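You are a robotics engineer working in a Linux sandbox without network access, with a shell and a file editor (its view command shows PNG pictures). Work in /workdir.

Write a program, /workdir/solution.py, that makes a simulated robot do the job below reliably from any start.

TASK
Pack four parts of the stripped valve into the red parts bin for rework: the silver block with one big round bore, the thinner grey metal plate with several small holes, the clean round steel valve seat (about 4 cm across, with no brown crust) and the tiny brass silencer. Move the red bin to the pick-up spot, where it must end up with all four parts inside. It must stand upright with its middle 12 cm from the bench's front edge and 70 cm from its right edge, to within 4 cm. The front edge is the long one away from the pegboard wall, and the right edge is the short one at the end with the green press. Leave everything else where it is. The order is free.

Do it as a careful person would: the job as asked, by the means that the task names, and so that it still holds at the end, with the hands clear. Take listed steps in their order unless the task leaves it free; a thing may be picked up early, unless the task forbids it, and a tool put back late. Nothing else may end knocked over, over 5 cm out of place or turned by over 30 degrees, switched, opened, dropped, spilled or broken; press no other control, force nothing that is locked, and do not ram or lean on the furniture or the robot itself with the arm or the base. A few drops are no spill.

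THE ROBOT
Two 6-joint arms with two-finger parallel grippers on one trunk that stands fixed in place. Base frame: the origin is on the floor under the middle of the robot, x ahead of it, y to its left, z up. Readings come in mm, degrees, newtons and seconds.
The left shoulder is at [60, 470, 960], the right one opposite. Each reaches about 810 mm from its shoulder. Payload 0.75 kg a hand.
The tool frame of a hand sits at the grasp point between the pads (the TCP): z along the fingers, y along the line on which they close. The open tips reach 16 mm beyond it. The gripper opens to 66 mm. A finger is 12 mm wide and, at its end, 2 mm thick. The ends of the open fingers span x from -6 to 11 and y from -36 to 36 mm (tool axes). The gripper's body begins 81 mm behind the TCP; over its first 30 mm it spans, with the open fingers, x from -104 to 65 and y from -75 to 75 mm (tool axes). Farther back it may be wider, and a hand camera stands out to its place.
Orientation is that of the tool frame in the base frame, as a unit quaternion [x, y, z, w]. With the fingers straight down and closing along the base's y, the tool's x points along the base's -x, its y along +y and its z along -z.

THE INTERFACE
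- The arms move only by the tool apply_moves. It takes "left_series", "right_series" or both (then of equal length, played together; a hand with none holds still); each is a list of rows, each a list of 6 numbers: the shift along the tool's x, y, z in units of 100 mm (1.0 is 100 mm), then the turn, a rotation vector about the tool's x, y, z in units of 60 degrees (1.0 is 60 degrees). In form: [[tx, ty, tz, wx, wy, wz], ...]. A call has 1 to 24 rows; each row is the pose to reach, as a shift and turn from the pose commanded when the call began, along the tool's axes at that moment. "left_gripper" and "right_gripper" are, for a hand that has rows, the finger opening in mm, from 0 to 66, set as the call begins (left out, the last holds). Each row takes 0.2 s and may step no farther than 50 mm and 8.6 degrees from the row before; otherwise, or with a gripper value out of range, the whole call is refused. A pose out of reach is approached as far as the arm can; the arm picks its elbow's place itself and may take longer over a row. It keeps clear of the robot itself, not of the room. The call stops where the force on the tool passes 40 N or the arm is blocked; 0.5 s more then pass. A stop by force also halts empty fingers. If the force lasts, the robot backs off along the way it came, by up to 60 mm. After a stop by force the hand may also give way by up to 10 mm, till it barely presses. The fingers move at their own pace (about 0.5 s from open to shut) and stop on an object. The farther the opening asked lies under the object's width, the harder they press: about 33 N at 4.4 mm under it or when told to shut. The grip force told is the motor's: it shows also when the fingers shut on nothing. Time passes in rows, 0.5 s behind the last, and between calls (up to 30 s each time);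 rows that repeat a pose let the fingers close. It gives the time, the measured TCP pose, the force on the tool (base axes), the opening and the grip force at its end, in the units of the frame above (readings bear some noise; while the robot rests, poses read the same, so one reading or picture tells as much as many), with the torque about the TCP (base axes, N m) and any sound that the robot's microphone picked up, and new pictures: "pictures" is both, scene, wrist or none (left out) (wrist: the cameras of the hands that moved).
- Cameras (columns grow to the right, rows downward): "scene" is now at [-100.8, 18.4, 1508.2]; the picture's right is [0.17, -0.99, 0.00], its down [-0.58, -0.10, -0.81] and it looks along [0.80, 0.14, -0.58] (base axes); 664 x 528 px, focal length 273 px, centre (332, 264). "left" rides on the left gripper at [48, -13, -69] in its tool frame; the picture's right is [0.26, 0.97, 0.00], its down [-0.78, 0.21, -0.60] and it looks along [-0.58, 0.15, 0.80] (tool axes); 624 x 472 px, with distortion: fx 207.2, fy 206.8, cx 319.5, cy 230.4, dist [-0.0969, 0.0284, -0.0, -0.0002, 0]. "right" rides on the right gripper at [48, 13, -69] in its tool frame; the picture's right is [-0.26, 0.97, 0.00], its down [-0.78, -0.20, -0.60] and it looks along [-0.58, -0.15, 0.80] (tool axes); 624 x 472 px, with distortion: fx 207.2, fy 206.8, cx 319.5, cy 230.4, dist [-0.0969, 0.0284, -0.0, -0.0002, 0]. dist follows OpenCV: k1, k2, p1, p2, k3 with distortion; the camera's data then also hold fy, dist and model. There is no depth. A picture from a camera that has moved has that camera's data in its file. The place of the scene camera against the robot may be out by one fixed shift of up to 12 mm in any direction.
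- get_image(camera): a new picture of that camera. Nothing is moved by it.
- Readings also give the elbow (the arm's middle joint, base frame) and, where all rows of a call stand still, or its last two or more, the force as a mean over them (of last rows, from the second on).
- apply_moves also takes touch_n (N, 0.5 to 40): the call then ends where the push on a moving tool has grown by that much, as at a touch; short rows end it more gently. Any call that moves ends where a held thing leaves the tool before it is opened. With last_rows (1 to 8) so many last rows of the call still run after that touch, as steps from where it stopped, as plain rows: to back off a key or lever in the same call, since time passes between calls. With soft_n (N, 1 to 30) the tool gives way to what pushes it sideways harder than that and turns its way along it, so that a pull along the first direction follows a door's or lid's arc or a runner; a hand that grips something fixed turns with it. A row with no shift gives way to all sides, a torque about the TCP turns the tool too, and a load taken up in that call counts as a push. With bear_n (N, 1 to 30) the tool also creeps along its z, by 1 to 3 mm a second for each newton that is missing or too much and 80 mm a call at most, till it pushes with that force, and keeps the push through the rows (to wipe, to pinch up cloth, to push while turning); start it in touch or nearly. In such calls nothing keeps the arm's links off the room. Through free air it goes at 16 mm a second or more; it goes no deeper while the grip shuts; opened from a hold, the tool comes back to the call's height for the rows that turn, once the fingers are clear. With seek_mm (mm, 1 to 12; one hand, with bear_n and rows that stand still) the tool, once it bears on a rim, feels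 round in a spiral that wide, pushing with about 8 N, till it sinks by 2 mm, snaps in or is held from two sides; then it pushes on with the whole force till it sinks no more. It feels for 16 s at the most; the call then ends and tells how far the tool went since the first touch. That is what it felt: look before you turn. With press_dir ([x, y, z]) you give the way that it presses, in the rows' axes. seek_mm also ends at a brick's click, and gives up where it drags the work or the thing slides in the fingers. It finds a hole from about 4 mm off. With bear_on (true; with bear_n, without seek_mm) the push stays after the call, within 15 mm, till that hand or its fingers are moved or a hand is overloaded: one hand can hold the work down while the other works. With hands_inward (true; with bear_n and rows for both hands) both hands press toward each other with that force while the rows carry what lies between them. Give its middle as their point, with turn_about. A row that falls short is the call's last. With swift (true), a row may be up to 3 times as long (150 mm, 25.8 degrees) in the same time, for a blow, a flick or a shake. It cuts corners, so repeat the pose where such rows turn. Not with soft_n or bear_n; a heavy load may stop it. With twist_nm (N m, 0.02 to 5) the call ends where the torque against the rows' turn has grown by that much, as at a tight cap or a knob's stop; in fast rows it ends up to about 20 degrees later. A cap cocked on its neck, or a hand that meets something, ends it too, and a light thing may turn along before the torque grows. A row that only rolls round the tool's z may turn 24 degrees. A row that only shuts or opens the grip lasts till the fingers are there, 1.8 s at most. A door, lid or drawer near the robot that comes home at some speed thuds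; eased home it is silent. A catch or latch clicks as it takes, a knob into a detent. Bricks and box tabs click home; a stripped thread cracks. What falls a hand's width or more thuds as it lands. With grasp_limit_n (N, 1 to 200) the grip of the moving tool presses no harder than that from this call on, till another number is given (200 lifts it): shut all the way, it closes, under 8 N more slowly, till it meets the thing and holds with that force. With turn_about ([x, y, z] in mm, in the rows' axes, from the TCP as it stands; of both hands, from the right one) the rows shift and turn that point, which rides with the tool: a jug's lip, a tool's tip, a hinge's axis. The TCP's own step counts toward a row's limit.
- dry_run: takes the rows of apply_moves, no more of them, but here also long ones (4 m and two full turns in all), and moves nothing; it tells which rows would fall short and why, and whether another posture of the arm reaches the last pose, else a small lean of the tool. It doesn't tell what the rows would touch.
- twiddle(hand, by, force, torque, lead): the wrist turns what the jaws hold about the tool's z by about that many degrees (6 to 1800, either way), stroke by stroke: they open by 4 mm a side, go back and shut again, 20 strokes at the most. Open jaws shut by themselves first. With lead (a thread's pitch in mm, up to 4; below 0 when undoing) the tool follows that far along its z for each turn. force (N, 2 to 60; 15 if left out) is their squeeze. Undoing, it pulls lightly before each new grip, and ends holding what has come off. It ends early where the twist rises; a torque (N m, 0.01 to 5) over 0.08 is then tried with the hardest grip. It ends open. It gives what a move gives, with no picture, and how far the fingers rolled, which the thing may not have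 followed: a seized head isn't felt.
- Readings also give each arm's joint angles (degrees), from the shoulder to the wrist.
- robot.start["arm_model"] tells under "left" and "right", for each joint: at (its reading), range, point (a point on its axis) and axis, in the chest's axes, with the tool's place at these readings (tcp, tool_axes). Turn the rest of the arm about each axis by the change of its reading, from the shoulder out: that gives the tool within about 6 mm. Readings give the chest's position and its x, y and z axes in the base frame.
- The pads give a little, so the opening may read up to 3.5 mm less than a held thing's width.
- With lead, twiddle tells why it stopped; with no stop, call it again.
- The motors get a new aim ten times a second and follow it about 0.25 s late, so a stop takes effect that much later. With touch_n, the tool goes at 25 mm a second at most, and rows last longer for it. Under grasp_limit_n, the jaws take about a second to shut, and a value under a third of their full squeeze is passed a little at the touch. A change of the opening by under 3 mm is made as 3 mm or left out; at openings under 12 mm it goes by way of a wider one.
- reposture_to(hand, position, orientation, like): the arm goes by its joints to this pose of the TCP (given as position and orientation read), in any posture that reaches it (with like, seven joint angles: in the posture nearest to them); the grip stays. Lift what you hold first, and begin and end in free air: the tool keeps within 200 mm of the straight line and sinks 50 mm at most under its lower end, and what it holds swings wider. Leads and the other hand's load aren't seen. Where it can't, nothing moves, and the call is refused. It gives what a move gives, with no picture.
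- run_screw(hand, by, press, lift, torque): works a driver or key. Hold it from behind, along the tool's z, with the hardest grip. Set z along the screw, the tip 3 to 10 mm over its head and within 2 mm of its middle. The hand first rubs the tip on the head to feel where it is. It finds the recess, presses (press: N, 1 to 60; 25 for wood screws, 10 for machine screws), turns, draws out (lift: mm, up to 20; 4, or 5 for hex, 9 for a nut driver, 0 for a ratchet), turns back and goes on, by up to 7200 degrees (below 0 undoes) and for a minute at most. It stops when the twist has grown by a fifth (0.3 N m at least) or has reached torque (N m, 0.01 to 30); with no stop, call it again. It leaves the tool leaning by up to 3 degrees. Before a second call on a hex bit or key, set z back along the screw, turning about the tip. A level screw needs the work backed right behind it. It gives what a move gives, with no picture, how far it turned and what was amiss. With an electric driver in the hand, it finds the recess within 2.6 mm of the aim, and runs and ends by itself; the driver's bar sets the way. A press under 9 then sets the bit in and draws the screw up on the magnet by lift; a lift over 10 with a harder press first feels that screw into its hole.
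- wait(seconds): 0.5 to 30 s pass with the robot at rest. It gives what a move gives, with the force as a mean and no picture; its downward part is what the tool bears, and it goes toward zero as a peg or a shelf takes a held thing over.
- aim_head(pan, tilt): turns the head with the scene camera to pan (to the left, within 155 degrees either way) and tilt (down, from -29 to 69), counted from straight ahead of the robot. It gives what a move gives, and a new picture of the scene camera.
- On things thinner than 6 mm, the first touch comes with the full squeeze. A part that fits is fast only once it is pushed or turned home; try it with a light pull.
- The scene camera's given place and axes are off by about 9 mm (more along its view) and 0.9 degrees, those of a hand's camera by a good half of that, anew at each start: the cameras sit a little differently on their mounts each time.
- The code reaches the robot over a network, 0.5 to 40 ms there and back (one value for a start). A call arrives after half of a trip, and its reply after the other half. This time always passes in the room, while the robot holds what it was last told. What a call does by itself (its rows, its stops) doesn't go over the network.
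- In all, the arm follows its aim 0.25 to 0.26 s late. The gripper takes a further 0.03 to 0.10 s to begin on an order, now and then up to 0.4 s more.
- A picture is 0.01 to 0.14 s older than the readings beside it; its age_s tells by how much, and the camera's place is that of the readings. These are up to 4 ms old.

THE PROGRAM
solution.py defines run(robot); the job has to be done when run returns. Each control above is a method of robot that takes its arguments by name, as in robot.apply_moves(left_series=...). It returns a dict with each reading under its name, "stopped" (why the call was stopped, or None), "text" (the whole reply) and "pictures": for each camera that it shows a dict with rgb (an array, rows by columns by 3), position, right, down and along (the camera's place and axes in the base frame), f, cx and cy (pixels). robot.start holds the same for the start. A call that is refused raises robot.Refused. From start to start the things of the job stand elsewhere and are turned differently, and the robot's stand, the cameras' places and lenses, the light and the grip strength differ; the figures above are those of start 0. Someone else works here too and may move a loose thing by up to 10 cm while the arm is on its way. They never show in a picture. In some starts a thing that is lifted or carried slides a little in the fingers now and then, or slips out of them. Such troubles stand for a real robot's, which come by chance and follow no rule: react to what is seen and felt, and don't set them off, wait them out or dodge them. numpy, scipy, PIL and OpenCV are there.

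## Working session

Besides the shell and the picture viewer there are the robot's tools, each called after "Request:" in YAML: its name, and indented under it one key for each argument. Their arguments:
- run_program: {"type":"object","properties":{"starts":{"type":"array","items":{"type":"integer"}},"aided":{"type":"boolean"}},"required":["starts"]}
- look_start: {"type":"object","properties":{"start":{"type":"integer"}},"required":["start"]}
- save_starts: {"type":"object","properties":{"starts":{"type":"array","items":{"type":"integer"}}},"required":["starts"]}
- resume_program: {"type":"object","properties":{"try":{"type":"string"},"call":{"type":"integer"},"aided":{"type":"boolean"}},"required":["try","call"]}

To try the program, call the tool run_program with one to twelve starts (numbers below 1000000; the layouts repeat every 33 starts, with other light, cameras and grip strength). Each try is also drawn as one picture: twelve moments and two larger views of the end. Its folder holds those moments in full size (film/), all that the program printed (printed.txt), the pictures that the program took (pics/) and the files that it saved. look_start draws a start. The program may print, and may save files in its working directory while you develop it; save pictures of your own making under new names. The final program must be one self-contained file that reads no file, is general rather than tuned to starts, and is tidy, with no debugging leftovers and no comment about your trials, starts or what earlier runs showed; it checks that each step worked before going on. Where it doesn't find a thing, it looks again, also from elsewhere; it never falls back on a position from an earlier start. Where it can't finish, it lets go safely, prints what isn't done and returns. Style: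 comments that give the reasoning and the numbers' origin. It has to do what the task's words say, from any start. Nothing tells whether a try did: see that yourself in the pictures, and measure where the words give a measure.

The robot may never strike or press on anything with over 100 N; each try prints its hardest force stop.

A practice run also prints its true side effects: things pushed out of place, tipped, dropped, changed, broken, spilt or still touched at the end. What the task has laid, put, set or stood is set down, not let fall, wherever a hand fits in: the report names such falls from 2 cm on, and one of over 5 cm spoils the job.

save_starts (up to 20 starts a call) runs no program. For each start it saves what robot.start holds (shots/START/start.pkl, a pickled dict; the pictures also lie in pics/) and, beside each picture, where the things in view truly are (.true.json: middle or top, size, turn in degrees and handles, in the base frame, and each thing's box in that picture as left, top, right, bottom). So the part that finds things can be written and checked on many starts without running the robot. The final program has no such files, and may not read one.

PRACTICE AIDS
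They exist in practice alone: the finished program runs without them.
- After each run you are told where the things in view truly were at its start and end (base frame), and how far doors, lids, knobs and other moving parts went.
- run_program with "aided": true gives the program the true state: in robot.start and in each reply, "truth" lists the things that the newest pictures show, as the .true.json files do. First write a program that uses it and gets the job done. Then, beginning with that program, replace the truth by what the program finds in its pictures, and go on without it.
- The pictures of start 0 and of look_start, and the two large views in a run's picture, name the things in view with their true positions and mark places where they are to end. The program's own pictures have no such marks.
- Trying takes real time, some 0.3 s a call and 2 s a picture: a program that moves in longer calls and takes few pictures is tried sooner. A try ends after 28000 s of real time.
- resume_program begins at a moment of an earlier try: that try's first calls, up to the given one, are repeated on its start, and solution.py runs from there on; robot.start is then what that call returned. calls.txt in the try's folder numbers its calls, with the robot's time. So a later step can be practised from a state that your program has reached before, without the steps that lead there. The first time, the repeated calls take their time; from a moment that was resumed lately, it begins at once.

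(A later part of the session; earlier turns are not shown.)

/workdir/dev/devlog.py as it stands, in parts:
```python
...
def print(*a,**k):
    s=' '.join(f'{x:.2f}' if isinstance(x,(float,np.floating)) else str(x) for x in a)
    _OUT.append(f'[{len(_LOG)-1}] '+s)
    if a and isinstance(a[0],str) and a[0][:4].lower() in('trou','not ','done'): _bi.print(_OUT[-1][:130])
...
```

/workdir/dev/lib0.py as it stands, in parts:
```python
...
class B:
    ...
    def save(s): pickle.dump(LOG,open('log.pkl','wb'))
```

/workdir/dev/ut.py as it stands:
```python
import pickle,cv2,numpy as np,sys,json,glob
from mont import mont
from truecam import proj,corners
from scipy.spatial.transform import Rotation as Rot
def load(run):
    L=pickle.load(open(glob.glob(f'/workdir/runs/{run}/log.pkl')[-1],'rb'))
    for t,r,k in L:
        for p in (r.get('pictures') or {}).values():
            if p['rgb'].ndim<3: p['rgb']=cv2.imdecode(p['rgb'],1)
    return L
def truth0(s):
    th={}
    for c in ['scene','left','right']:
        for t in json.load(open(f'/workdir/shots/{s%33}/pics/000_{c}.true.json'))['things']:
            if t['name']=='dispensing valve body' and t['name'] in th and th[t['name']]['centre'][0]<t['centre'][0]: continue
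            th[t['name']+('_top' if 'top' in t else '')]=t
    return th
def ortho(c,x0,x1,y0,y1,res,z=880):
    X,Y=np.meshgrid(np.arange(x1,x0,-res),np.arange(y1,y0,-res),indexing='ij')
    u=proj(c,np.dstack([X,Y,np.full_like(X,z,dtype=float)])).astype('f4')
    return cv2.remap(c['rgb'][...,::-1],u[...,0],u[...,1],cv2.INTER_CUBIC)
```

```bash
sed -n 800,1140p /workdir/solution.py
```

```text
            if left < 1.5:
                break
            ahead = end - (left - step) * way
            if behind > 0 or np.linalg.norm(ahead - before - step * way) < 1.5:     # no steering against a touch
                ahead = before + step * way
            self.glide(ahead, axes, 8)
            gain = max((self.place - before) @ way, 0)
            behind = behind + step - gain if gain < step / 2 else 0.0
            if behind > 3 and self.push() > 5 or behind > 22:
                self.send([np.r_[-min(behind, 8) * way @ self.axes / 100, 0, 0, 0]])    # ease off the push
                break
        return (place - self.place) @ way

    def grip(self, opening):
        self.send(np.zeros((3, 6)), **{f"{self.side}_gripper": float(min(opening, 66))})
        return self.opening

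    def park(self):
        """Out to the arm's own side, 270 mm over the bench and out of the head's view."""
        out = np.sign(self.shoulder[1])
        self.travel(np.array([200, 680 * out, 1150.0]), attitude(50 * out), to_within=30)

    def viewpoint(self, target, distance):
        """The pose that has target straight beyond the fingers, leaning no more than the reach asks."""
        for degrees in range(0, 61, 4):
            axes = attitude(self.outward(target), toward(self.outward(target), degrees))
            place = target[:3] - distance * axes[:, 2]
            if np.linalg.norm(self.wrist(place, axes)) < self.EASY_SPAN:
                break
        return np.r_[place[:2], max(place[2], CLEAR_Z)], axes

    def look(self):
        """A view from the camera's true place, with the fingers blanked out."""
        view = View(self.link.call("get_image", camera=self.side)["pictures"][self.side])
        if self.opening > 60 and self.camera_fit < 0.8:
            self.calibrate(view.moved(np.zeros(3)))
        view = view.moved(self.camera_shift)
        for side in (-1, 1):
            view.hide(finger_outline(side, self.opening) @ self.axes.T + self.place)
        return view

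    def calibrate(self, view):
        """Place the camera so that the fingertips lie where it shows them; the plainest view counts.

        Its given place is off by up to 15 mm. After this, a thing's offset from the fingertips
        comes out right however far the hand itself is from its reading.
        """
        view.place, view.axes = (view.place - self.place) @ self.axes, self.axes.T @ view.axes
        tips, span = fingertip_shape(self.opening, view.place), np.arange(-18, 19, 2)
        pose = tips.refine(view, tips.best(view, grid(span, span, span, [0]), 2)[0], twist=0)
        fit = tips.match(view, pose[None], 0.7)[0]
        if fit > self.camera_fit:
            self.camera_shift, self.camera_fit = -pose[:3] @ view.axes, fit


# ------------------------------------------------------------------ planning

Grip = namedtuple("Grip", "axes opening anchor")    # anchor: the middle of the part's underside, in the tool frame


def anchor_for(part, axes, opening):
    """Where a standing part must be in the tool frame for the lowest fingertip to be at part.tips."""
    corner = (grid([PAD_X - 5, PAD_X + 5], [-opening / 2, opening / 2], [TIP]) @ axes.T)[:, 2].min()
    pad = np.array([PAD_X, 0, TIP - min(5, part.size[2] / 3)])     # the spot that the part's axis goes through
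    return pad - axes[2] * ((axes @ pad)[2] - corner + part.tips)


def grips(arm, part, pose):
    """(cost, Grip) of the grips that an arm reaches; a cost of 1 weighs like 1 mm less room for the hand.

    The right hand is best upright, to fit into the bin. The left one only hands parts over,
    and a lean of 12 degrees lets it reach 40 mm farther toward the right one.
    """
    best_lean = 12 if arm.side == "left" else 0
    opening = part.size[0] + (15 if part is SILENCER else 18)
    # Leaning across the fingers lifts one of them, which on the flat plate soon misses its side.
    sideways = (0, -8, 8, -16, 16) if part is SILENCER else (0, -6, 6, -12, 12) if part.size[2] > 20 else (0, -6, 6)
    for yaw in pose[3] + (np.arange(0, 360, 15) if part.round else np.array([-90, 90])):
        for ahead, across in product(range(-30, 37, 6), sideways):     # beyond these the hand's body is too low
            axes = attitude(yaw, toward(yaw, ahead) + toward(yaw + 90, across))
            anchor = anchor_for(part, axes, opening)
            if arm.reaches(pose[:3] - axes @ anchor, axes):
                cost = 0.15 * abs(ahead - best_lean) + 0.4 * abs(across) + 0.01 * abs(wrap(yaw - arm.outward(pose)))
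                if arm.side == "left" or (part is not SILENCER and (ahead or across)):
                    cost += 8       # this grip won't get it into the bin, so the part must be taken twice
                yield cost, Grip(axes, opening, anchor)


def plan_grip(arm, part, pose, gap_of, failed):
    """The grip that keeps farthest from other things, and is unlike the tool axes that have failed."""
    options = []
    for cost, grip in grips(arm, part, pose):
        gap = min(gap_of((hand_points(grip.opening) - grip.anchor) @ grip.axes.T + pose[:3]).min(), 10)
        cost += 5 * sum(np.abs(grip.axes - axes).max() < 0.15 for axes in failed[1:])     # once may be chance
        if gap > -6:    # the gaps are reckoned on the safe side by about that much
            options.append((gap - cost, grip))
    if not options:
        raise Trouble(f"there is no way to get the fingers round the {part.name}")
    return max(options, key=lambda option: option[0])[1]


# The floor (111 x 156 mm) takes the big parts in three rows, with the silencer beside the block;
# of all layouts tried against the hand's shape this leaves the widest gaps, about 5 mm.
LAYOUT = {"plate": (0, -42), "block": (-18, 6), "seat": (3, 49), "silencer": (30, 4)}


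def plan_packing(arm, part, anchor, bin_pose, packed):
    """Pose in the bin's frame for a held part, and the tool's axes in that frame.

    It keeps to the layout unless the reach or the parts that are already in call for a shift.
    The last part need not leave room for any other, so it takes the widest gap.
    """
    enough, keep = (8, 0.2) if len(packed) == len(PARTS) - 1 else (4, 1)
    hand = hand_points(part.size[0] + 5) - anchor
    if part.round:
        body = np.array([heading(a) * r * part.size[0] + 3 * Z for a in range(0, 360, 20) for r in (0.1, 0.3, 0.5)])
    else:
        body = grid(np.linspace(-0.5, 0.5, 7) * part.size[0], np.linspace(-0.5, 0.5, 9) * part.size[1], [3])
    spots = grid(np.arange(-42, 43, 3), np.arange(-60, 61, 2), [FLOOR])
    options = []
    for yaw, lean in product((0, 90, 180, 270), (0, 8, 16) if part is SILENCER else (0,)):
        axes = attitude(yaw, toward(yaw, lean))
        hand_at, body_at = spots[:, None] + hand @ axes.T, spots[:, None] + placed(body, [0, 0, 0, yaw + 90])
        # A finger that brushes a wall only nudges the light bin, so that gap counts as 4 mm more.
        gaps = [wall_gap(hand_at).min(1) + 4, wall_gap(body_at).min(1)]
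        for other, pose, _ in packed:
            gaps += [part_gap(hand_at, other, pose).min(1) + 3, part_gap(body_at, other, pose).min(1)]
        worth = np.minimum(np.min(gaps, axis=0), enough) - 0.1 * lean
        worth -= keep * np.linalg.norm(spots[:, :2] - LAYOUT[part.name], axis=1) ** 0.5
        worth -= 8 * keep * (part.size[1] > 50 and yaw in (90, 270))     # lengthwise it would fill two rows
        true_axes = turn(Z * bin_pose[3]) @ axes
        for i in np.argsort(-worth)[:40]:
            over_rim = placed(spots[i] + Z * RIM, bin_pose) - true_axes @ anchor
            if arm.reaches(over_rim, true_axes):
                twist = abs(wrap(yaw + bin_pose[3] - arm.outward(bin_pose)))
                options.append((worth[i] - 0.003 * twist, np.r_[spots[i], yaw + 90], axes))
                break
    if not options:
        raise Trouble("the bin is out of reach")
    return max(options, key=lambda option: option[0])[1:]


def wall_pinches(arm, pose):
    """(cost, TCP, axes) of the reachable ways to pinch a side wall, 22 mm down from its rim."""
    for side, along, flip, lean in product((-1, 1), (0, -25, 25), (-90, 90), range(-24, 25, 8)):
        yaw = pose[3] + flip
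        axes = attitude(yaw, toward(yaw, lean) + toward(pose[3], -3 * side))     # the wall slopes by 3 degrees
        place = placed([58 * side, along, RIM - 22], pose) - axes @ [PAD_X, 0, TIP]
        if arm.reaches(place + 25 * Z, axes):
            yield 0.2 * abs(lean) + 0.15 * abs(along) + 0.02 * abs(wrap(yaw - arm.outward(place))), place, axes


# ------------------------------------------------------------------ the job

Held = namedtuple("Held", "part anchor")


class Job:
    def __init__(self, robot):
        self.link = Link(robot)
        self.left, self.right = Arm(self.link, "left"), Arm(self.link, "right")
        self.arm = None         # the arm that is out over the bench; the other is parked
        self.bench = None
        self.bin = None         # its pose, or None while that is unknown
        self.lying = {}         # name: Sighting on the bench
        self.packed = {}        # name: Sighting in the bin's own frame
        self.fallen = {}        # name: where it left the fingers, of the parts that may lie toppled
        self.relayed = set()    # names of the parts that have been stood in the middle for the right hand
        self.held = None
        self.setbacks = {part.name: 0 for part in PARTS}        # tries since the part was last in a hand
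        self.failed_grips = {part.name: [] for part in PARTS}   # and their tool axes
        self.searches = self.vain_searches = self.bin_moves = self.troubles = 0
        self.delivered = False

    def missing(self):
        return [part for part in PARTS if part.name not in self.packed and part.name not in self.lying]

    def boxes(self, but=None):
        """(pose, size) of the bin and of the parts on the bench."""
        boxes = [(seen.pose, seen.part.size) for name, seen in self.lying.items() if name != but]
        return boxes if self.bin is None else boxes + [(self.bin, BIN_SIZE)]

    def use(self, arm):
        if self.arm not in (arm, None):
            self.arm.park()
        self.arm = arm
        return arm

    # -------- looking

    def head_view(self, pan, tilt):
        return View(self.link.call("aim_head", pan=pan, tilt=tilt)["pictures"]["scene"])

    def measure_bench(self):
        """Head views of the front edge from end to end, and of the right edge past the right arm."""
        veer = 3 * (self.troubles % 4)      # after a failure it looks from a little elsewhere
        self.left.park()
        self.use(self.right).travel(np.array([300, -80 - 10 * veer, 1090.0]), attitude(50), to_within=30)
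        corner = [self.head_view(pan - veer, tilt) for pan, tilt in ((-45, 45), (-25, 30), (-55, 62))]
        self.use(None)
        front = [self.head_view(pan + veer, tilt) for pan, tilt in ((30, 40), (0, 65), (-20, 45))]
        self.bench = Bench(front, corner)

    def bin_from_head(self):
        """The bin's pose in the same measure as the bench's edges."""
        self.use(None)
        for pan, tilt in ((-15, 48), (10, 45), (-35, 45), (35, 45)):
            fit = find_bin(self.head_view(pan, tilt).moved(*self.bench.mount), self.bench.goal + 100 * Y, 350)
            if fit:
                return fit.pose
        raise Trouble("the bin is not to be seen standing on the bench")

    def view_of(self, arm, target, distance=200):
        """A view of a place from above, with the fingers out of the way."""
        self.use(arm).travel(*arm.viewpoint(np.r_[target[:2], BENCH_Z], distance))
        if arm.opening < 60:
            arm.grip(66)
        return arm.look()

    def lies_loose(self, view, seen):
        """Whether a sighting can be of a part that lies on the bench.

        A view may be 25 mm off, so near the bin's walls the red round the part tells on which side it is.
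        A bare outline also fits the small fittings that lie 350 mm from the front edge,
        so it counts only in front of them, and only as far as a part may roll from where it fell.
        """
        (part, pose, _), from_front = seen, self.bench.measure(seen.pose[:3])[0]
        red = view.sample(view.red, pose[:3] + circle(0, 0, 5, 0.6 * part.size[1] + 6, 24, False)[0][None])
        inside = (red > 0.5).sum() > (red < 0.5).sum() or box_gap(pose[:3], self.bin, BIN_SIZE) < -25
        return (part.name not in self.packed and from_front > 0 and not inside
                and (part in PARTS or from_front < 320 and apart(pose, self.fallen[part.name]) < 250))

    def note_parts(self, view, middle):
        """Note the parts that lie on the bench round a place; gives their names."""
        fallen = [part for part in PARTS if part.name in self.fallen and part.name not in self.packed]
        sightings = metal_parts(view, middle, 170, fallen) + [brass_speck(view, middle, 170)]
        sightings = [seen for seen in sightings if seen and self.lies_loose(view, seen)]
        names = set()
        for seen in sorted(sightings, key=lambda seen: -seen.certainty):
            name, known = seen.part.name, self.lying.get(seen.part.name)
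            # Farther from its known place than it can have been moved, only a plainer sighting counts.
            credible = not known or apart(known.pose, seen.pose) < 130 or seen.certainty > known.certainty
            if credible and name not in names:
                self.lying[name] = seen
                names.add(name)
        return names

    def search(self):
        """Sweep the bench with the hands' cameras, from the bin outward, each time along other lines."""
        self.searches += 1
        rows = [(95, 240), (165, 300), (50, 200)][(self.searches - 1) % 3]
        spots = [self.bench.at(x, y + 50 * (self.searches % 3)) for x in rows for y in range(370, 1700, 160)]
        for arm in (self.left, self.right):
            for spot in sorted(spots, key=lambda spot: apart(spot, self.bin)):
                # The right arm comes out in any case, so the first sweep leaves the silencer to it.
                wanted = [p for p in self.missing() if p is not SILENCER or arm is self.right or self.searches > 1]
                if wanted and self.nearer_arm(spot) is arm and abs(spot[1]) < 620:
                    self.note_parts(self.view_of(arm, spot), spot)
        self.vain_searches = self.vain_searches + 1 if self.missing() else 0
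        if self.missing():
            self.inspect_bin(self.bin_arm())

    def nearer_arm(self, place):
        return self.left if place[1] > 0 else self.right

    def bin_arm(self):
        return self.right if any(wall_pinches(self.right, self.bin)) else self.left

    def inspect_bin(self, arm, just_set=None):
        """Look into the bin: where it stands, where its parts are, and whether a new one has come."""
        before = self.bin
        for _ in range(3):
            view = self.view_of(arm, self.bin)
            fit = find_bin(view, self.bin, 120, arm.place)
            if fit is None:
                self.bin = None
                raise Trouble("the bin is not where it was")
            shift, self.bin = apart(fit.pose, self.bin), fit.pose
            if shift < 35:
                break
        if just_set and apart(before, self.bin) < 30:   # let go between these walls, it is in even if they hide it
            self.packed[just_set.part.name] = just_set
        view = view.tilted(fit.tilt, arm.place)
        self.note_parts(view, self.bin)
        self.packed = {name: seen_in_bin(view, self.bin, known) or known for name, known in self.packed.items()}
        for part in self.missing():     # one that slipped may have fallen in
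            seen = stray_in_bin(view, self.bin, part, self.packed.values()) if part.name in self.fallen else None
            if seen:
                self.packed[part.name] = seen

    # -------- the bin

    def gaps_at(self, place):
        """(part, its middle's distance from the walls) were the bin at place."""
        pose = np.r_[place[:2], BENCH_Z, self.bin[3]]
        return [(seen.part, box_gap(seen.pose[:3] * [1, 1, 0], pose, BIN_SIZE)) for seen in self.lying.values()]

    def worth_of(self, place, spare=0):
        """How good a place is for the bin; its present place is given some mm to spare, lest it be moved to and fro.

        Good is near the goal, in easy reach of the right arm, and with room for the hand between
        the walls and each loose part (70 mm upright; 95 mm for the silencer's leaning grip).
        """
        cramp = max([0] + [(95 if part is SILENCER else 70) - gap - spare for part, gap in self.gaps_at(place)])
        stretch = max(apart(place, self.right.shoulder) - 520 - spare, 0)
        return -cramp - 2 * stretch - 0.1 * apart(place, self.bench.goal)

    def bin_places(self):
        """Free places for the bin along the bench's front, the best first. It is not turned on the way."""
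        at_edge = np.ptp(placed(corners(BIN_SIZE), self.bin)[:, 0]) / 2 + 8
        places = [self.bench.at(x, y) for x in (at_edge, 120) for y in range(660, 1200, 20)]
        free = [place for place in places if all(gap > part.size[1] / 2 + 15 for part, gap in self.gaps_at(place))]
        return sorted(free, key=self.worth_of, reverse=True)

    def bin_should_move(self):
        """While it is light it is moved for any real gain, later only where it is in the way."""
        light = all(seen.part is SILENCER for seen in self.packed.values())
        to_beat = self.worth_of(self.bin, spare=8) + (1 if light else 20)
        return any(apart(place, self.bin) > 15 and self.worth_of(place) > to_beat for place in self.bin_places()[:1])

    def move_bin(self, correction=None):
        """Pinch a side wall and carry the bin low over the bench, to its best place or by a correction."""
        self.bin_moves += 1
        arm, before = self.bin_arm(), self.bin
        self.inspect_bin(arm)
        if not (self.bin_should_move() if correction is None else apart(self.bin, before) < 30):
            return      # it stands otherwise than was thought, and the reason for this move no longer holds
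        shifts = [place - self.bin[:3] for place in self.bin_places()] if correction is None else [correction]
        shifts = [shift * [1, 1, 0] for shift in shifts]
        pinches = sorted(wall_pinches(arm, self.bin), key=lambda pinch: pinch[0])
        plans = ((place, axes, shift) for shift in shifts for _, place, axes in pinches
                 if arm.reaches(place + shift + 25 * Z, axes))
        place, axes, shift = next(plans, (None,) * 3)
        if place is None:
            raise Trouble("the bin is out of reach")

        # First away from the things at the back, then along the front; over any part in the way.
        legs = [shift * [1, 0, 0], shift]
        swept = np.vstack([np.linspace(0 * shift, legs[0], 8), np.linspace(*legs, 20)]) + self.bin[:3]
        lift = 22 + max([0] + [part.size[2] for stop in swept for part, gap in self.gaps_at(stop)
                               if gap < part.size[1] / 2 + 8])
```

```bash
sed -n 1140,1475p /workdir/solution.py
```

```text
                               if gap < part.size[1] / 2 + 8])
        heavy = len(self.packed) > 1    # with the steel parts in, it is too much for one wall and slides instead

        arm.grip(36)
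        arm.travel(place - 50 * axes[:, 2], axes, to_within=3)
        check = fit_bin(arm.look(), self.bin, arm.place, trust=0.15)
        if check.misfit > BAD_FIT or apart(check.pose, self.bin) > 12:
            raise Trouble("the bin is no longer under the hand")
        if arm.creep(place + (check.pose - self.bin)[:3] * [1, 1, 0], axes) > 8:
            raise Trouble("the fingers met something over the bin's wall")
        place = arm.place
        try:
            if arm.grip(0) > 12:
                raise Trouble("the fingers shut on more than the bin's wall")
            gripped = arm.look().red
            for leg in [0 * shift] + legs:
                arm.move(place + leg + (3 if heavy else lift) * Z, axes, to_within=5, stride=15)
                if np.nanmean(np.abs(arm.look().red - gripped)) > 0.08:
                    raise Trouble("the bin does not keep with the hand")
        finally:
            self.bin = self.bin + np.r_[(arm.place - place)[:2], 0, 0]
            if arm.opening > 1:     # the wall reads 2 mm and empty fingers 0
                arm.creep(np.r_[arm.place[:2], place[2] - 3], axes, 12)
            self.let_go(26, 50)
        self.inspect_bin(arm)

    def let_go(self, opening, rise):
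        """Open the fingers and draw them out."""
        self.held = None
        self.arm.grip(opening)
        self.arm.move(self.arm.place - rise * self.arm.axes[:, 2], stride=15)

    # -------- the parts

    def next_part(self):
        """The name of the part to fetch, or None. One that keeps failing waits, and is given up in the end.

        What the right hand reaches upright (555 mm) comes first, which clears the middle for the left one.
        """
        def rank(name):
            far = apart(self.lying[name].pose, self.right.shoulder) > 555
            return self.setbacks[name] // 3, far and name != SILENCER.name

        names = [part.name for part in PARTS if part.name in self.lying and self.setbacks[part.name] < 12]
        return min(names, key=rank, default=None)

    def arm_for(self, name):
        """The arm with the easiest grip on a part; at each fourth try the other one, if it reaches.

        What has been stood in the middle is for the right hand, even if that has to lean.
        """
        part, pose, _ = self.lying[name]
        costs = {arm: min([1000] + [cost for cost, _ in grips(arm, part, pose)]) + 0.01 * apart(pose, arm.shoulder)
                 for arm in (self.left, self.right)}
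        costs[self.left] += 20 * (name in self.relayed)
        first, second = sorted(costs, key=costs.get)
        return second if self.setbacks[name] % 4 == 0 and costs[second] < 1000 else first

    def locate(self, arm, name):
        """A view from right above a part, which is noted afresh. A glint may hide it, but not from all sides."""
        for aside in (0 * X, -60 * X, 70 * Y, -70 * Y):
            before = self.lying[name].pose
            view = self.view_of(arm, before[:3] + aside, 180)
            if name in self.note_parts(view, before):
                pose = self.lying[name].pose
                if apart(pose, before) > 35:
                    view = self.view_of(arm, pose, 180)
                    self.note_parts(view, pose)
                return view
        del self.lying[name]
        raise Trouble(f"the {name} is not where it was")

    def fetch(self, name):
        """Take a part to the bin or, if the right hand can't take it upright, to the bench's middle."""
        self.setbacks[name] += 1
        arm = self.arm_for(name)
        view = self.locate(arm, name)
        part, pose, _ = self.lying[name]
        others, unnamed = self.boxes(but=name), clutter_gap(view, pose, self.boxes(), self.bench)

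        def gap_of(points):
            return np.min([unnamed(points)] + [box_gap(points, *box) for box in others], axis=0)

        grip = plan_grip(arm, part, pose, gap_of, self.failed_grips[name])
        self.failed_grips[name].append(grip.axes)
        self.take(part, pose, grip)
        self.setbacks[name], self.failed_grips[name] = 0, []
        upright = np.linalg.norm(yaw_and_lean(grip.axes)[1]) < 1
        if arm is self.right and (upright or part is SILENCER):
            self.pack()
        else:
            self.hand_over()

    def sight(self, part, pose, reach=12):
        """The part's pose in a close view."""
        view = self.arm.look()
        seen = brass_speck(view, pose, 2 * reach, pose[2]) if part is SILENCER else fit_part(view, part, pose, reach)
        if part is SEAT and part.name in self.fallen and seen.certainty < PLAIN:     # from afar it seemed to stand
            seen = fit_part(view, TILTED_SEAT, np.r_[pose[:2], BENCH_Z], reach)
        if seen is None or (part is not SILENCER and seen.certainty < (CLOSE if part in PARTS else CLOSE_TOPPLED)):
            raise Trouble(f"the {part.name} is no longer under the hand")
        return seen.pose

    def take(self, part, pose, grip):
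        """Home in on a part and pick it up.

        The hand's reading is off by up to 6 degrees, which matters less the nearer the part is.
        So it looks from ever nearer, and last with the part between the fingertips.
        """
        arm, axes = self.arm, grip.axes
        arm.grip(grip.opening)
        high, low = (part.size[2] - part.tips + clearance for clearance in (60, 22))
        arm.travel(pose[:3] - axes @ (grip.anchor + high * Z), axes, to_within=5)
        for reach in (20, 12, 12, 12):
            seen = self.sight(part, pose, reach)
            if not part.round:
                axes = turn(Z * wrap(seen[3] - yaw_and_lean(axes)[0] - 90, 180)) @ axes
            shift, pose = apart(seen, pose), seen
            arm.move(pose[:3] - axes @ (grip.anchor + low * Z), axes, to_within=2.5)
            if reach < 20 and shift < 8:
                break

        for patience in (1, 1, 1.3, 1.6):
            # The silencer is too small to show its distance, so there the fingertips feel for the bench.
            short = arm.creep(pose[:3] - axes @ grip.anchor, axes, 20 if part is SILENCER else 0)
            if short > (12 if part is SILENCER else 8):
                raise Trouble(f"the fingers met something beside the {part.name}")
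            if part is SILENCER:
                pose = np.r_[pose[:2], (arm.place + arm.axes @ grip.anchor)[2], 0]
            pose = self.sight(part, pose)
            anchor = (pose[:3] - arm.place) @ arm.axes
            if (np.abs(anchor - grip.anchor) / patience < ((2.5, 3, 9) if part is SILENCER else (4, 6, 4))).all():
                break
            arm.move(pose[:3] - axes @ grip.anchor + 7 * Z, axes, to_within=1.5)
        else:
            raise Trouble(f"the fingers could not be set round the {part.name}")

        width = arm.grip(0)
        if abs(width - part.size[0]) > 6:
            self.fallen[part.name] = arm.place
            self.let_go(grip.opening, 30)
            raise Trouble(f"the fingers did not shut on the {part.name} as they should")
        anchor[1] = grip.anchor[1]      # shutting centres it
        self.held = Held(part, anchor)
        del self.lying[part.name]
        self.carry(arm.place + 20 * Z, stride=12)

    def holding(self):
        return self.arm.opening > 4     # shut on nothing the fingers read 0, and on the silencer 8

    def carry(self, place, axes=None, **options):
        (part, anchor), width = self.held, self.arm.opening
        self.arm.move(place, axes, **{"stride": 25, **options})
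        if not self.holding():
            raise Trouble(f"the {part.name} slipped out")
        if self.arm.opening < width - 8:    # the seat can slide off its disc and hang by its nipple, 20 mm lower
            self.held = Held(part, anchor + 20 * Z)
            raise Trouble(f"the {part.name} has slid in the fingers")

    def carry_over(self, place, axes):
        """Carry the part to above place, rising only where something stands within 70 mm of its way."""
        arm = self.arm
        way = np.linspace(arm.place, place, 30) * [1, 1, 0]
        # The whole valves at the back are nearly as high as the bin.
        tops = [np.where((self.bench.measure(way)[:, 0] > 220) | (self.bin is None), RIM, 5)]
        tops += [np.where(box_gap(way, pose, size) < 70, size[2], 0) for pose, size in self.boxes()]
        way[:, 2] = BENCH_Z + np.maximum.accumulate(np.max(tops, axis=0)) + 14 - (arm.axes @ self.held.anchor)[2]
        for before, point in zip(np.vstack([arm.place, way]), way):
            if point[2] > max(before[2], arm.place[2] + 4):
                if apart(before, arm.place) > 15:
                    self.carry(np.r_[before[:2], arm.place[2]])
                self.carry(np.r_[arm.place[:2], point[2]], to_within=5)
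        self.carry(np.r_[place[:2], max(arm.place[2], place[2])], axes)

    def hand_over(self):
        """Stand the held part on a free spot that the right hand reaches upright."""
        arm, (part, anchor) = self.arm, self.held
        # The pick-up spot is kept free; where the bin has gone astray, so are the 10 cm round it.
        boxes = self.boxes() + [(np.r_[self.bench.goal, 0], (350, 350, RIM) if self.bin is None else (150, 150, RIM))]

        def worth(option):
            """Room for the hand (it widens with height), neither arm stretched, and well back from the edge."""
            spot, axes = option
            cramp = max(max(45 + size[2] / 3 - box_gap(spot, pose, size), 0) for pose, size in boxes)
            stretch = (max(apart(spot, self.right.shoulder) - 515, 0)
                       + max(np.linalg.norm(arm.wrist(spot - axes @ anchor, axes)) - 545, 0))
            twist = abs(wrap(yaw_and_lean(axes)[0] - arm.outward(spot)))
            from_front, from_right = self.bench.measure(spot)
            detour = 15 * (from_right < 700)    # beyond the bin only if need be
            return 0.5 * min(from_front, 110) - 4 * cramp - stretch - 0.05 * twist - detour

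        # This strip of the bench holds only the job's own things; a rag lies to its right.
        spots = [self.bench.at(x, y) for x in range(65, 200, 10) for y in range(540, 1300, 10)]
        spot, axes = max(((spot, turn(Z * (arm.outward(spot) + twist - yaw_and_lean(arm.axes)[0])) @ arm.axes)
                          for spot in spots for twist in (-150, 0, 150)), key=worth)
        place = spot - axes @ anchor
        self.carry_over(place, axes)
        self.carry(place + 15 * Z, axes, to_within=6)
        if arm.creep(place, axes, 20) > 20:
            raise Trouble(f"something lies under the {part.name}")
        self.lying[part.name] = Sighting(part, np.r_[spot, yaw_and_lean(axes)[0] + 90])
        self.relayed.add(part.name)
        if part.name in self.fallen:
            self.fallen[part.name] = spot
        self.let_go(part.size[0] + 16, 45)

    def look_past_load(self):
        """A view with the held part blanked out, after noting how it has slid in the fingers."""
        arm, (part, anchor) = self.arm, self.held
        view, pose = arm.look(), np.r_[arm.place + arm.axes @ anchor, yaw_and_lean(arm.axes)[0] + 90]
        if part is not SILENCER:
            seen = fit_part(view, part, pose, 8)
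            if seen.certainty > CLOSE:
                pose = seen.pose
                x, _, z = (pose[:3] - arm.place) @ arm.axes     # across the pads it cannot slide
                self.held = Held(part, np.array([x, anchor[1], z]))
        view.hide(placed(corners(np.add(part.size, 4)), pose))
        return view

    def pack(self):
        """Set the held part on the bin's floor."""
        arm, part = self.arm, self.held.part
        spot, axes_in_bin = plan_packing(arm, *self.held, self.bin, self.packed.values())

        def aim(height):
            axes = turn(Z * self.bin[3]) @ axes_in_bin
            return placed(spot[:3] + height * Z, self.bin) - axes @ self.held.anchor, axes

        # With the part level with the rim, the hand's unknown tilt hardly shifts one against the other.
        self.carry_over(*aim(RIM + 12))
        self.carry(*aim(RIM + 12), to_within=4)
        fit = fit_bin(self.look_past_load(), self.bin, arm.place, trust=0.15)
        if fit.misfit > BAD_FIT or apart(fit.pose, self.bin) > 20:
            self.carry(np.r_[arm.place[:2], CLEAR_Z + 50])
            fit = find_bin(self.look_past_load(), self.bin, 120, arm.place)
            self.bin = fit and fit.pose
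            raise Trouble("the bin is no longer under the hand")
        self.bin = fit.pose
        self.carry(*aim(RIM + 6), to_within=2)

        # Where it lands on a neighbour, it tries a little to each side; in the end it may rest there.
        for side_step, allowed in (((0, 4), 7), ((0, -8), 7), ((5, 4), 7), ((-10, 0), 7), ((0, 0), 32)):
            short = arm.creep(*aim(0), 20)
            if short < allowed and self.holding():
                break
            spot[:2] += side_step
            self.carry(arm.place + 12 * Z, stride=10)
            self.carry(*aim(max(short, 0) + 12), to_within=2, stride=10)
        else:
            raise Trouble(f"the {part.name} does not go into the bin")
        self.fallen[part.name] = arm.place
        self.let_go(max(arm.opening + 7, 17), 95)
        self.inspect_bin(arm, Sighting(part, spot))

    # -------- the whole

    def next_step(self):
        """Do the next thing that is to be done."""
        if self.held:
            self.hand_over()
        elif self.bench is None:
            self.measure_bench()
        elif self.bin is None:
            self.bin = self.bin_from_head()
            if self.searches:       # before the first sweep it is enough to know roughly where it is
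                self.inspect_bin(self.bin_arm())
        elif self.missing() and self.vain_searches < 4:
            self.search()
        elif not self.next_part():
            self.deliver()
        elif self.bin_moves < 8 and self.bin_should_move():
            self.move_bin()
        else:
            self.fetch(self.next_part())

    def deliver(self):
        """With the hands clear, measure the bin against the bench's edges, and set it right if need be."""
        self.bin = self.bin_from_head()
        self.delivered = apart(self.bin, self.bench.goal) < 22      # 40 mm are allowed; the head errs by 10
        if not self.delivered:
            self.move_bin(self.bench.goal - self.bin[:3])

    def recover(self):
        """Bring the hand up into the free; note where a part that has slipped must be."""
        arm = self.arm
        if self.held:
            arm.grip(0)     # a stop may have halted the fingers
        if arm is None or self.held and self.holding():
            return      # a part that is still held is set down by the next step
        lost, self.held = self.held, None
        below = np.r_[arm.place[:2], BENCH_Z, 0]
        if not lost and arm.reading("gripper_force") > 5:   # stopped while shutting, with the thing still standing
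            arm.grip(arm.opening + 14)
        if lost:
            self.fallen[lost.part.name] = below
            self.vain_searches = 0
        arm.rise()
        if lost and self.bin is not None and apart(below, self.bin) < 200:
            self.inspect_bin(arm)
        if lost and lost.part in self.missing():
            self.lying[lost.part.name] = Sighting(lost.part, below)

    def put_down(self):
        """The last resort for a part that is still held: set it on what is under it."""
        arm = self.arm
        if self.held:
            arm.creep(np.r_[arm.place[:2], BENCH_Z], arm.axes)
            self.let_go(arm.opening + 10, 60)

    def attempt(self, step):
        """Run a step and tell whether it worked."""
        try:
            step()
            return True
        except (Trouble, ValueError) as trouble:    # ValueError: a picture in which a fit finds nothing to go by
            print("Trouble:", trouble)
            self.troubles += 1
            return False

    def report(self):
        undone = [f"the {part.name} is not in the bin" for part in PARTS if part.name not in self.packed]
        if not self.delivered:
            undone.append("the bin is not known to be at the pick-up spot")
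        return f"Not done: {'; '.join(undone)}." if undone else "Done: the full bin is at the pick-up spot."


def run(robot):
    job = Job(robot)
    for _ in range(70):     # without trouble the job takes a dozen steps
        if not job.attempt(job.next_step):
            job.attempt(job.recover)
        if job.delivered:
            break
    job.attempt(job.put_down)
    job.attempt(lambda: job.use(None))
    print(job.report())
```

```bash
cd /workdir; ls runs | tail -8; ls runs/025_start119; cat runs/025_start119/out.txt | tail -60; ls runs/025_start119/pics | tail -20; cat dev/fin.py
```

```text
024_start111
024_start113
024_start115
024_start31
024_start76
024_start99
025_start119
025_start120
calls.txt
film
film.png
log.pkl
out.txt
pics
printed.txt
solution.py
[150] bin carry 0.01 2.30
[168] fetch plate (38, 61, 17) [445.5 236.1 876.8 370.8] 0.96
[173] sight plate [-1.1 -6.9 -1.8 -1. ] 0.91
[178] sight plate [ 0.6 -2.   0.   0.2] 0.92
[186] sight plate [ 1.6 -2.1  0.5  0.6] 0.83
[186] off [-3.3  0.2  1.2]
[187] width 37.70
[204] fetch plate (38, 61, 17) [326.7 -37.5 877.5  28.6] 1.00
[209] sight plate [-1.  -0.3  1.6  0. ] 1.00
[213] sight plate [ 0.7 -0.6  0.3 -0.2] 0.98
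[225] sight plate [ 0.4 -0.6  0.7 -0.2] 0.93
[225] off [ 0.3  0.6 -3.7]
[226] width 37.80
[233] slid [-0.5 -1.1  0.2] -0.02 0.74
[233] pack [  0. -40.   4.  90.] [ 0.3 -1.4 -1.7 -0.2] 0.02 [-1.1 -1.1  0. ]
[253] short 5.28 [-0.8  1.6  5.3]
[259] packed {'silencer': array([  31.5,    7. ,    4. , -304.2]), 'plate': array([ -2.9, -39.1,   4. , -88.2])}
[264] fetch block (38, 60, 29) [392.8  91.3 878.1  33.6] 0.96
[268] sight block [-0.8 -3.9 -3.  -0.6] 0.96
[273] sight block [ 0.3 -2.2  0.8 -0.4] 0.95
[283] sight block [  0.1  -0.6   1.  179. ] 0.76
[283] off [ 1.1  0.7 -1.2]
[284] width 37.60
[302] fetch block (38, 60, 29) [317.1 -31.4 879.4  28.8] 0.90
[307] sight block [-1.3  0.2  0.  -0.2] 0.94
[309] sight block [  1.   -0.2  -0.3 179.8] 0.92
[319] sight block [ 0.5 -0.4  0.5  0.2] 0.83
[319] off [ 0.  -0.3 -0.2]
[320] width 37.70
[327] slid [-1.3 -0.9  0.7] 0.48 0.71
[327] pack [-18.   6.   4.  90.] [ 0.1 -0.  -1.2 -0.1] 0.04 [ 0.3 -1.   0. ]
[349] short -2.49 [ 1.4  0.6 -2.5]
[355] packed {'silencer': array([  31.5,    7. ,    4. , -304.2]), 'plate': array([ -3.3, -39.5,   4. , -88. ]), 'block': array([-19.8,   7.3,   4. , -89. ])}
[360] fetch seat (36, 36, 39) [455.4 162.8 875.6   0. ] 0.98
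[364] sight seat [-0.  -3.2 -0.4  0. ] 0.92
[366] sight seat [ 0.6 -1.8  0.9  0. ] 0.92
[378] sight seat [-1.5 -1.1  3.1  0. ] 0.82
[378] off [-1.5 -1.2 -2.6]
[379] width 35.40
[384] Trouble: the seat has slid in the fingers
[400] fetch seat (36, 36, 39) [315.1 -33.8 885.6   0. ] 0.96
[405] sight seat [ 1.6  1.4 -5.9  0. ] 0.94
[409] sight seat [ 1.7  0.7 -1.9  0. ] 0.96
[421] sight seat [0.8 0.7 0.9 0. ] 0.86
[421] off [-1.   0.7 -1.2]
[422] width 35.40
[429] Trouble: the seat has slid in the fingers
[444] fetch seat (36, 36, 39) [ 362.2 -127.8  876.9    0. ] 0.98
[448] sight seat [ 1.8 -1.3 -0.4  0. ] 0.98
[452] sight seat [ 0.3 -0.4  1.2  0. ] 0.92
[467] sight seat [ 1.3 -0.2  0.5  0. ] 0.86
[467] off [-0.8 -0.5 -0. ]
[468] width 35.60
[474] slid [-1.  -1.6  1.2] 54.98 0.69
[474] pack [  3.  48.   4. 180.] [ 0.2 -0.3 -2.2 -0.3] 0.02 [ 0.7 -0.   0. ]
[494] short -0.45 [ 1.2  1.4 -0.4]
[500] packed {'silencer': array([  31.5,    7. ,    4. , -304.2]), 'plate': array([ -3.3, -39.5,   4. , -87.9]), 'block': array([ -19.8,    7.2,    4. , -270.1]), 'seat': array([  3.,  48.,   4., 180.])}
[502] bin at [111.9 703.2]
[502] Done: the full bin is at the pick-up spot.
[502] bench [ 248.  -996.6  880.    -0. ] (array([-1.3, -3.2, 23.6]), array([-0.6, -0.1, -1. ])) cams [-2.7  4.8 12.5] 0.84 [-1.4 -6.6  5.8] 0.86
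448_right.json
448_right.png
452_right.json
452_right.png
464_right.json
464_right.png
488_right.json
488_right.png
492_right.json
492_right.png
496_right.json
496_right.png
512_right.json
512_right.png
519_right.json
519_right.png
546_right.json
546_right.png
548_scene.json
548_scene.png
from dv import *
ims=[]
for d in sorted(glob.glob(f'/workdir/runs/{sys.argv[1]}*/log.pkl'),key=lambda d:(d[:17],int(d.split('start')[1].split('/')[0]))):
    run=d.split('/')[-2];L=load(run)
    i=[i for i,x in enumerate(L) if x[0].endswith('inspect_bin/view_of/look')][-1]
    v=rview(L,i);b=L[i][2]['bin'];im=np.nan_to_num(v.sample(v.rgb,placed(sheet((0,0),95,.6,20),b)))[38:-38].astype('u1').copy()
    cv2.putText(im,run.split('start')[1],(3,20),0,.7,(0,255,0),2);ims.append(im)
show('a',ims,6)
```

```bash
cd /workdir; python - <<'E'
from PIL import Image
import glob
fs=sorted(glob.glob('runs/025_start119/pics/*right.png'))
print([f.split('/')[-1] for f in fs])
E
```

```text
['000_right.png', '026_right.png', '028_right.png', '031_right.png', '033_right.png', '039_right.png', '053_right.png', '056_right.png', '057_right.png', '059_right.png', '060_right.png', '062_right.png', '063_right.png', '080_right.png', '082_right.png', '089_right.png', '093_right.png', '106_right.png', '114_right.png', '144_right.png', '146_right.png', '152_right.png', '165_right.png', '167_right.png', '168_right.png', '170_right.png', '171_right.png', '173_right.png', '174_right.png', '189_right.png', '234_right.png', '239_right.png', '243_right.png', '256_right.png', '265_right.png', '293_right.png', '339_right.png', '345_right.png', '347_right.png', '357_right.png', '366_right.png', '395_right.png', '443_right.png', '448_right.png', '452_right.png', '464_right.png', '488_right.png', '492_right.png', '496_right.png',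 '512_right.png', '519_right.png', '546_right.png']
```

```bash
cd /workdir; python - <<'E'
from PIL import Image
ims=[Image.open(f'runs/025_start119/pics/{n}_right.png').crop((160,100,460,400)).resize((600,600),Image.LANCZOS) for n in (293,395,546)]
o=Image.new('RGB',(1800,600))
for i,m in enumerate(ims):o.paste(m,(600*i,0))
o.save('v/p119.png')
E
```

```text
(no output)
```

View /workdir/v/p119.png

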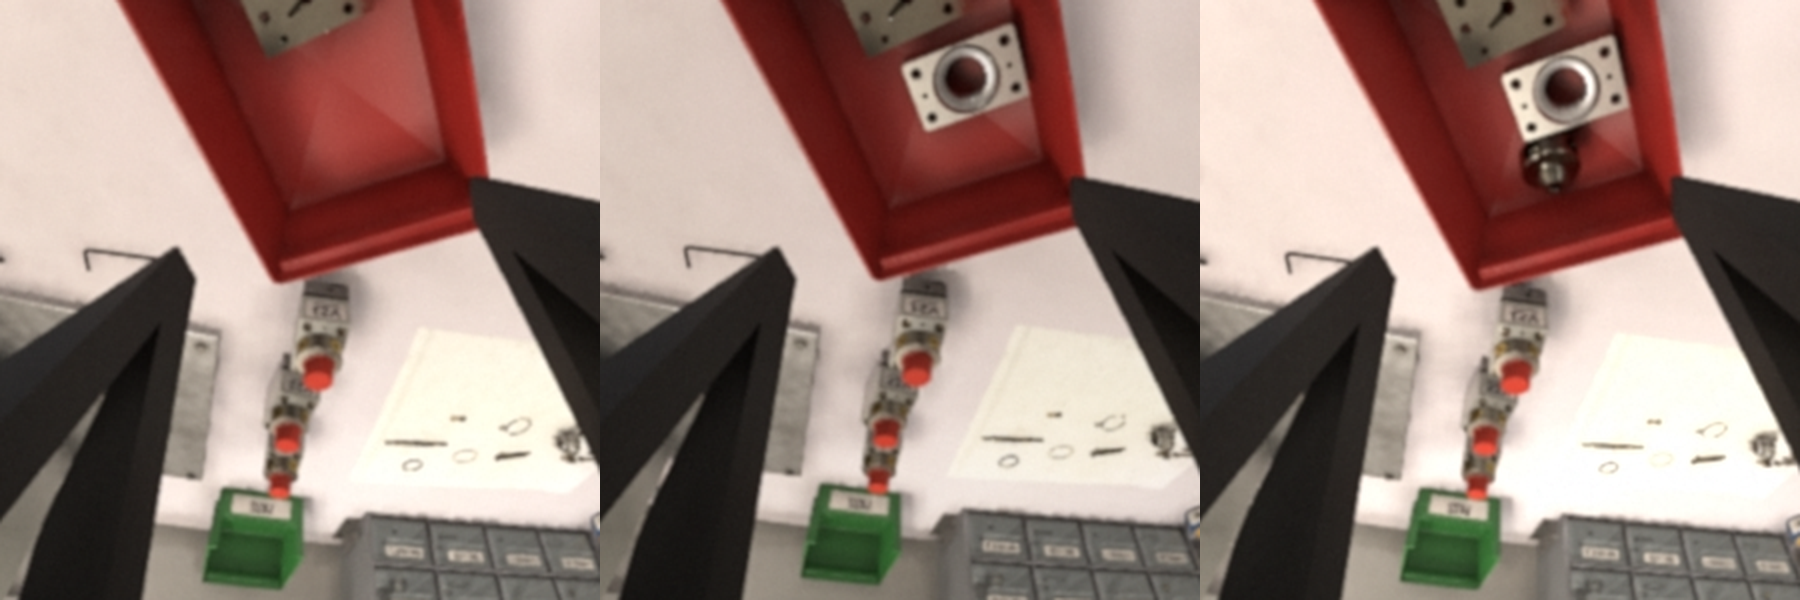

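```bash
cd /workdir; python - <<'E'
from PIL import Image
ims=[Image.open(f'runs/025_start119/pics/{n}_right.png').crop((210,0,410,200)).resize((600,600),Image.LANCZOS) for n in (189,293,546)]
o=Image.new('RGB',(1800,600))
for i,m in enumerate(ims):o.paste(m,(600*i,0))
o.save('v/p119.png')
E
```

```text
(no output)
```

View /workdir/v/p119.png

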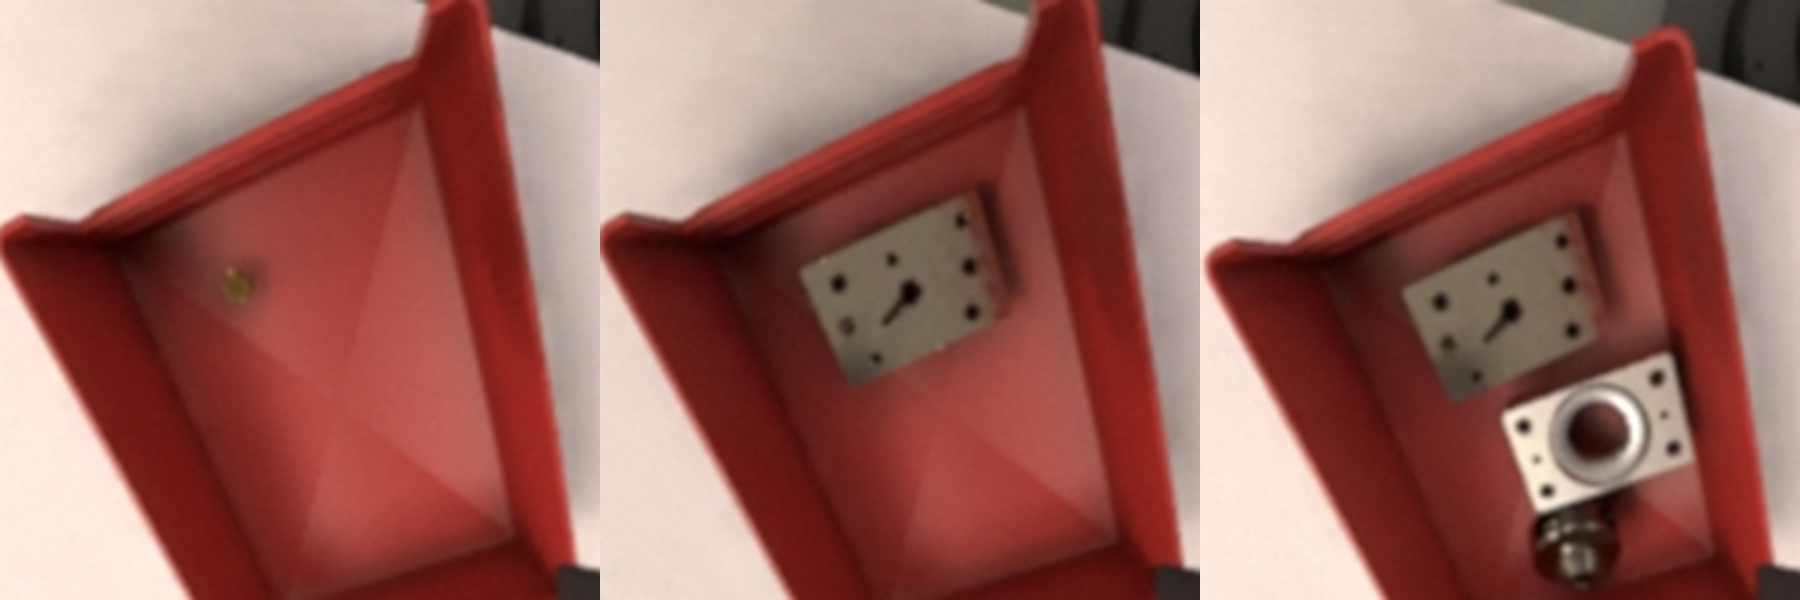

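```bash
cd /workdir/dev; cp -r src src_ctx6_backup; cat ed.py; grep -n "seen_in_bin" -r src; sed -n 1,40p dv.py; grep -n "bin carry\|packed\|move_bin\|Trouble" ../runs/025_start119/out.txt | head
```

```text
def sub(f,a,b,n=1):
    s=open('/workdir/dev/src/'+f.removesuffix('.py')+'.py').read();assert a in s,(f,a);open('/workdir/dev/src/'+f.removesuffix('.py')+'.py','w').write(s.replace(a,b) if n==0 else s.replace(a,b,n))
def cut(f,a,b,new):
    s=open('/workdir/dev/src/'+f.removesuffix('.py')+'.py').read();i=s.index(a);j=s.index(b,i) if b else len(s);open('/workdir/dev/src/'+f.removesuffix('.py')+'.py','w').write(s[:i]+new+s[j:])
src/i_job.py:134:        self.packed = {name: seen_in_bin(view, self.bin, known) or known for name, known in self.packed.items()}
src/d_things.py:253:def seen_in_bin(view, bin_pose, known):
src/d_things.py:269:        return next(filter(None, (seen_in_bin(view, bin_pose, Sighting(part, np.array([x, y, FLOOR, 0])))
import os
from ut import *
exec(''.join(open(f'/workdir/dev/src/{f}').read() for f in sorted(os.listdir('/workdir/dev/src'))),globals())
np.set_printoptions(precision=1,suppress=True,linewidth=190)
def rpose(r,h): return np.array(r[h+'_position']),Rot.from_quat(r[h+'_orientation']).as_matrix()
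def toolview(r,h):
    v=View(r['pictures'][h]);p,R=rpose(r,h);v.place=R.T@(v.place-p);v.axes=R.T@v.axes;return v
def wcal(L,h):
    vs=[toolview(r,h) for t,r,k in L if h in r.get('pictures',{}) and t!='start' and r.get(h+'_grip_width',0)>64]
    v=vs[0]; v.tones=np.max([x.tones for x in vs[:3]],0);a=np.arange(-14,14.1,2)
    sh=fingertip_shape(65.9,v.place); q,_=sh.best(v,grid(a,a,a,[0]),2);return -sh.refine(v,q,0)[:3]@v.axes
def wview(r,h,c):
    v=View(r['pictures'][h]).moved(c);p,R=rpose(r,h);v.rgb=r['pictures'][h]['rgb'].astype('f4')
    for s in(-1,1): v.hide(finger_outline(s,r[h+'_grip_width'])@R.T+p)
    return v
def tr(r,n): 
    t=[t for t in r['truth'] if t['name']==n and 'centre' in t]; return np.r_[t[0]['centre'][:2],880,t[0]['yaw']] if t else None
def dp(a,b,per=360): d=a-b;d[3]=wrap(d[3],per);return d
def rview(L,i):
    t,r,k=L[i];h=k['camera'];v=wview(r,h,k['shift']);p,R=rpose(r,h)
    if k['load'] is not None: v.hide(k['load']@R.T+p)
    return v
def show(name,ims,cols=3,s=1):
    ims=[cv2.resize(np.ascontiguousarray(x),None,fx=s,fy=s,interpolation=cv2.INTER_CUBIC) for x in ims]
    h=max(x.shape[0] for x in ims);w=max(x.shape[1] for x in ims);rows=-(-len(ims)//cols)
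    o=np.zeros((rows*h,cols*w,3),'u1')
    for i,x in enumerate(ims): o[i//cols*h:,i%cols*w:][:x.shape[0],:x.shape[1]]=x
    cv2.imwrite(f'/workdir/v/{name}.png',o[...,::-1])
def pic(L,i): return list(L[i][1]['pictures'].values())[0]['rgb']
def top(v,mid,reach,step=.5,z=880): return np.nan_to_num(v.sample(v.rgb,sheet(mid,reach,step,z)))[::-1,::-1].astype('u1')
2:[47] bin carry 0.00 2.30
3:[50] bin carry 0.00 2.30
4:[53] bin carry 0.00 2.30
13:[123] packed {'silencer': array([  31. ,    6.8,    4. , -304.3])}
15:[144] bin carry 0.00 2.30
16:[147] bin carry 0.01 2.30
17:[150] bin carry 0.01 2.30
33:[259] packed {'silencer': array([  31.5,    7. ,    4. , -304.2]), 'plate': array([ -2.9, -39.1,   4. , -88.2])}
49:[355] packed {'silencer': array([  31.5,    7. ,    4. , -304.2]), 'plate': array([ -3.3, -39.5,   4. , -88. ]), 'block': array([-19.8,   7.3,   4. , -89. ])}
56:[384] Trouble: the seat has slid in the fingers
```

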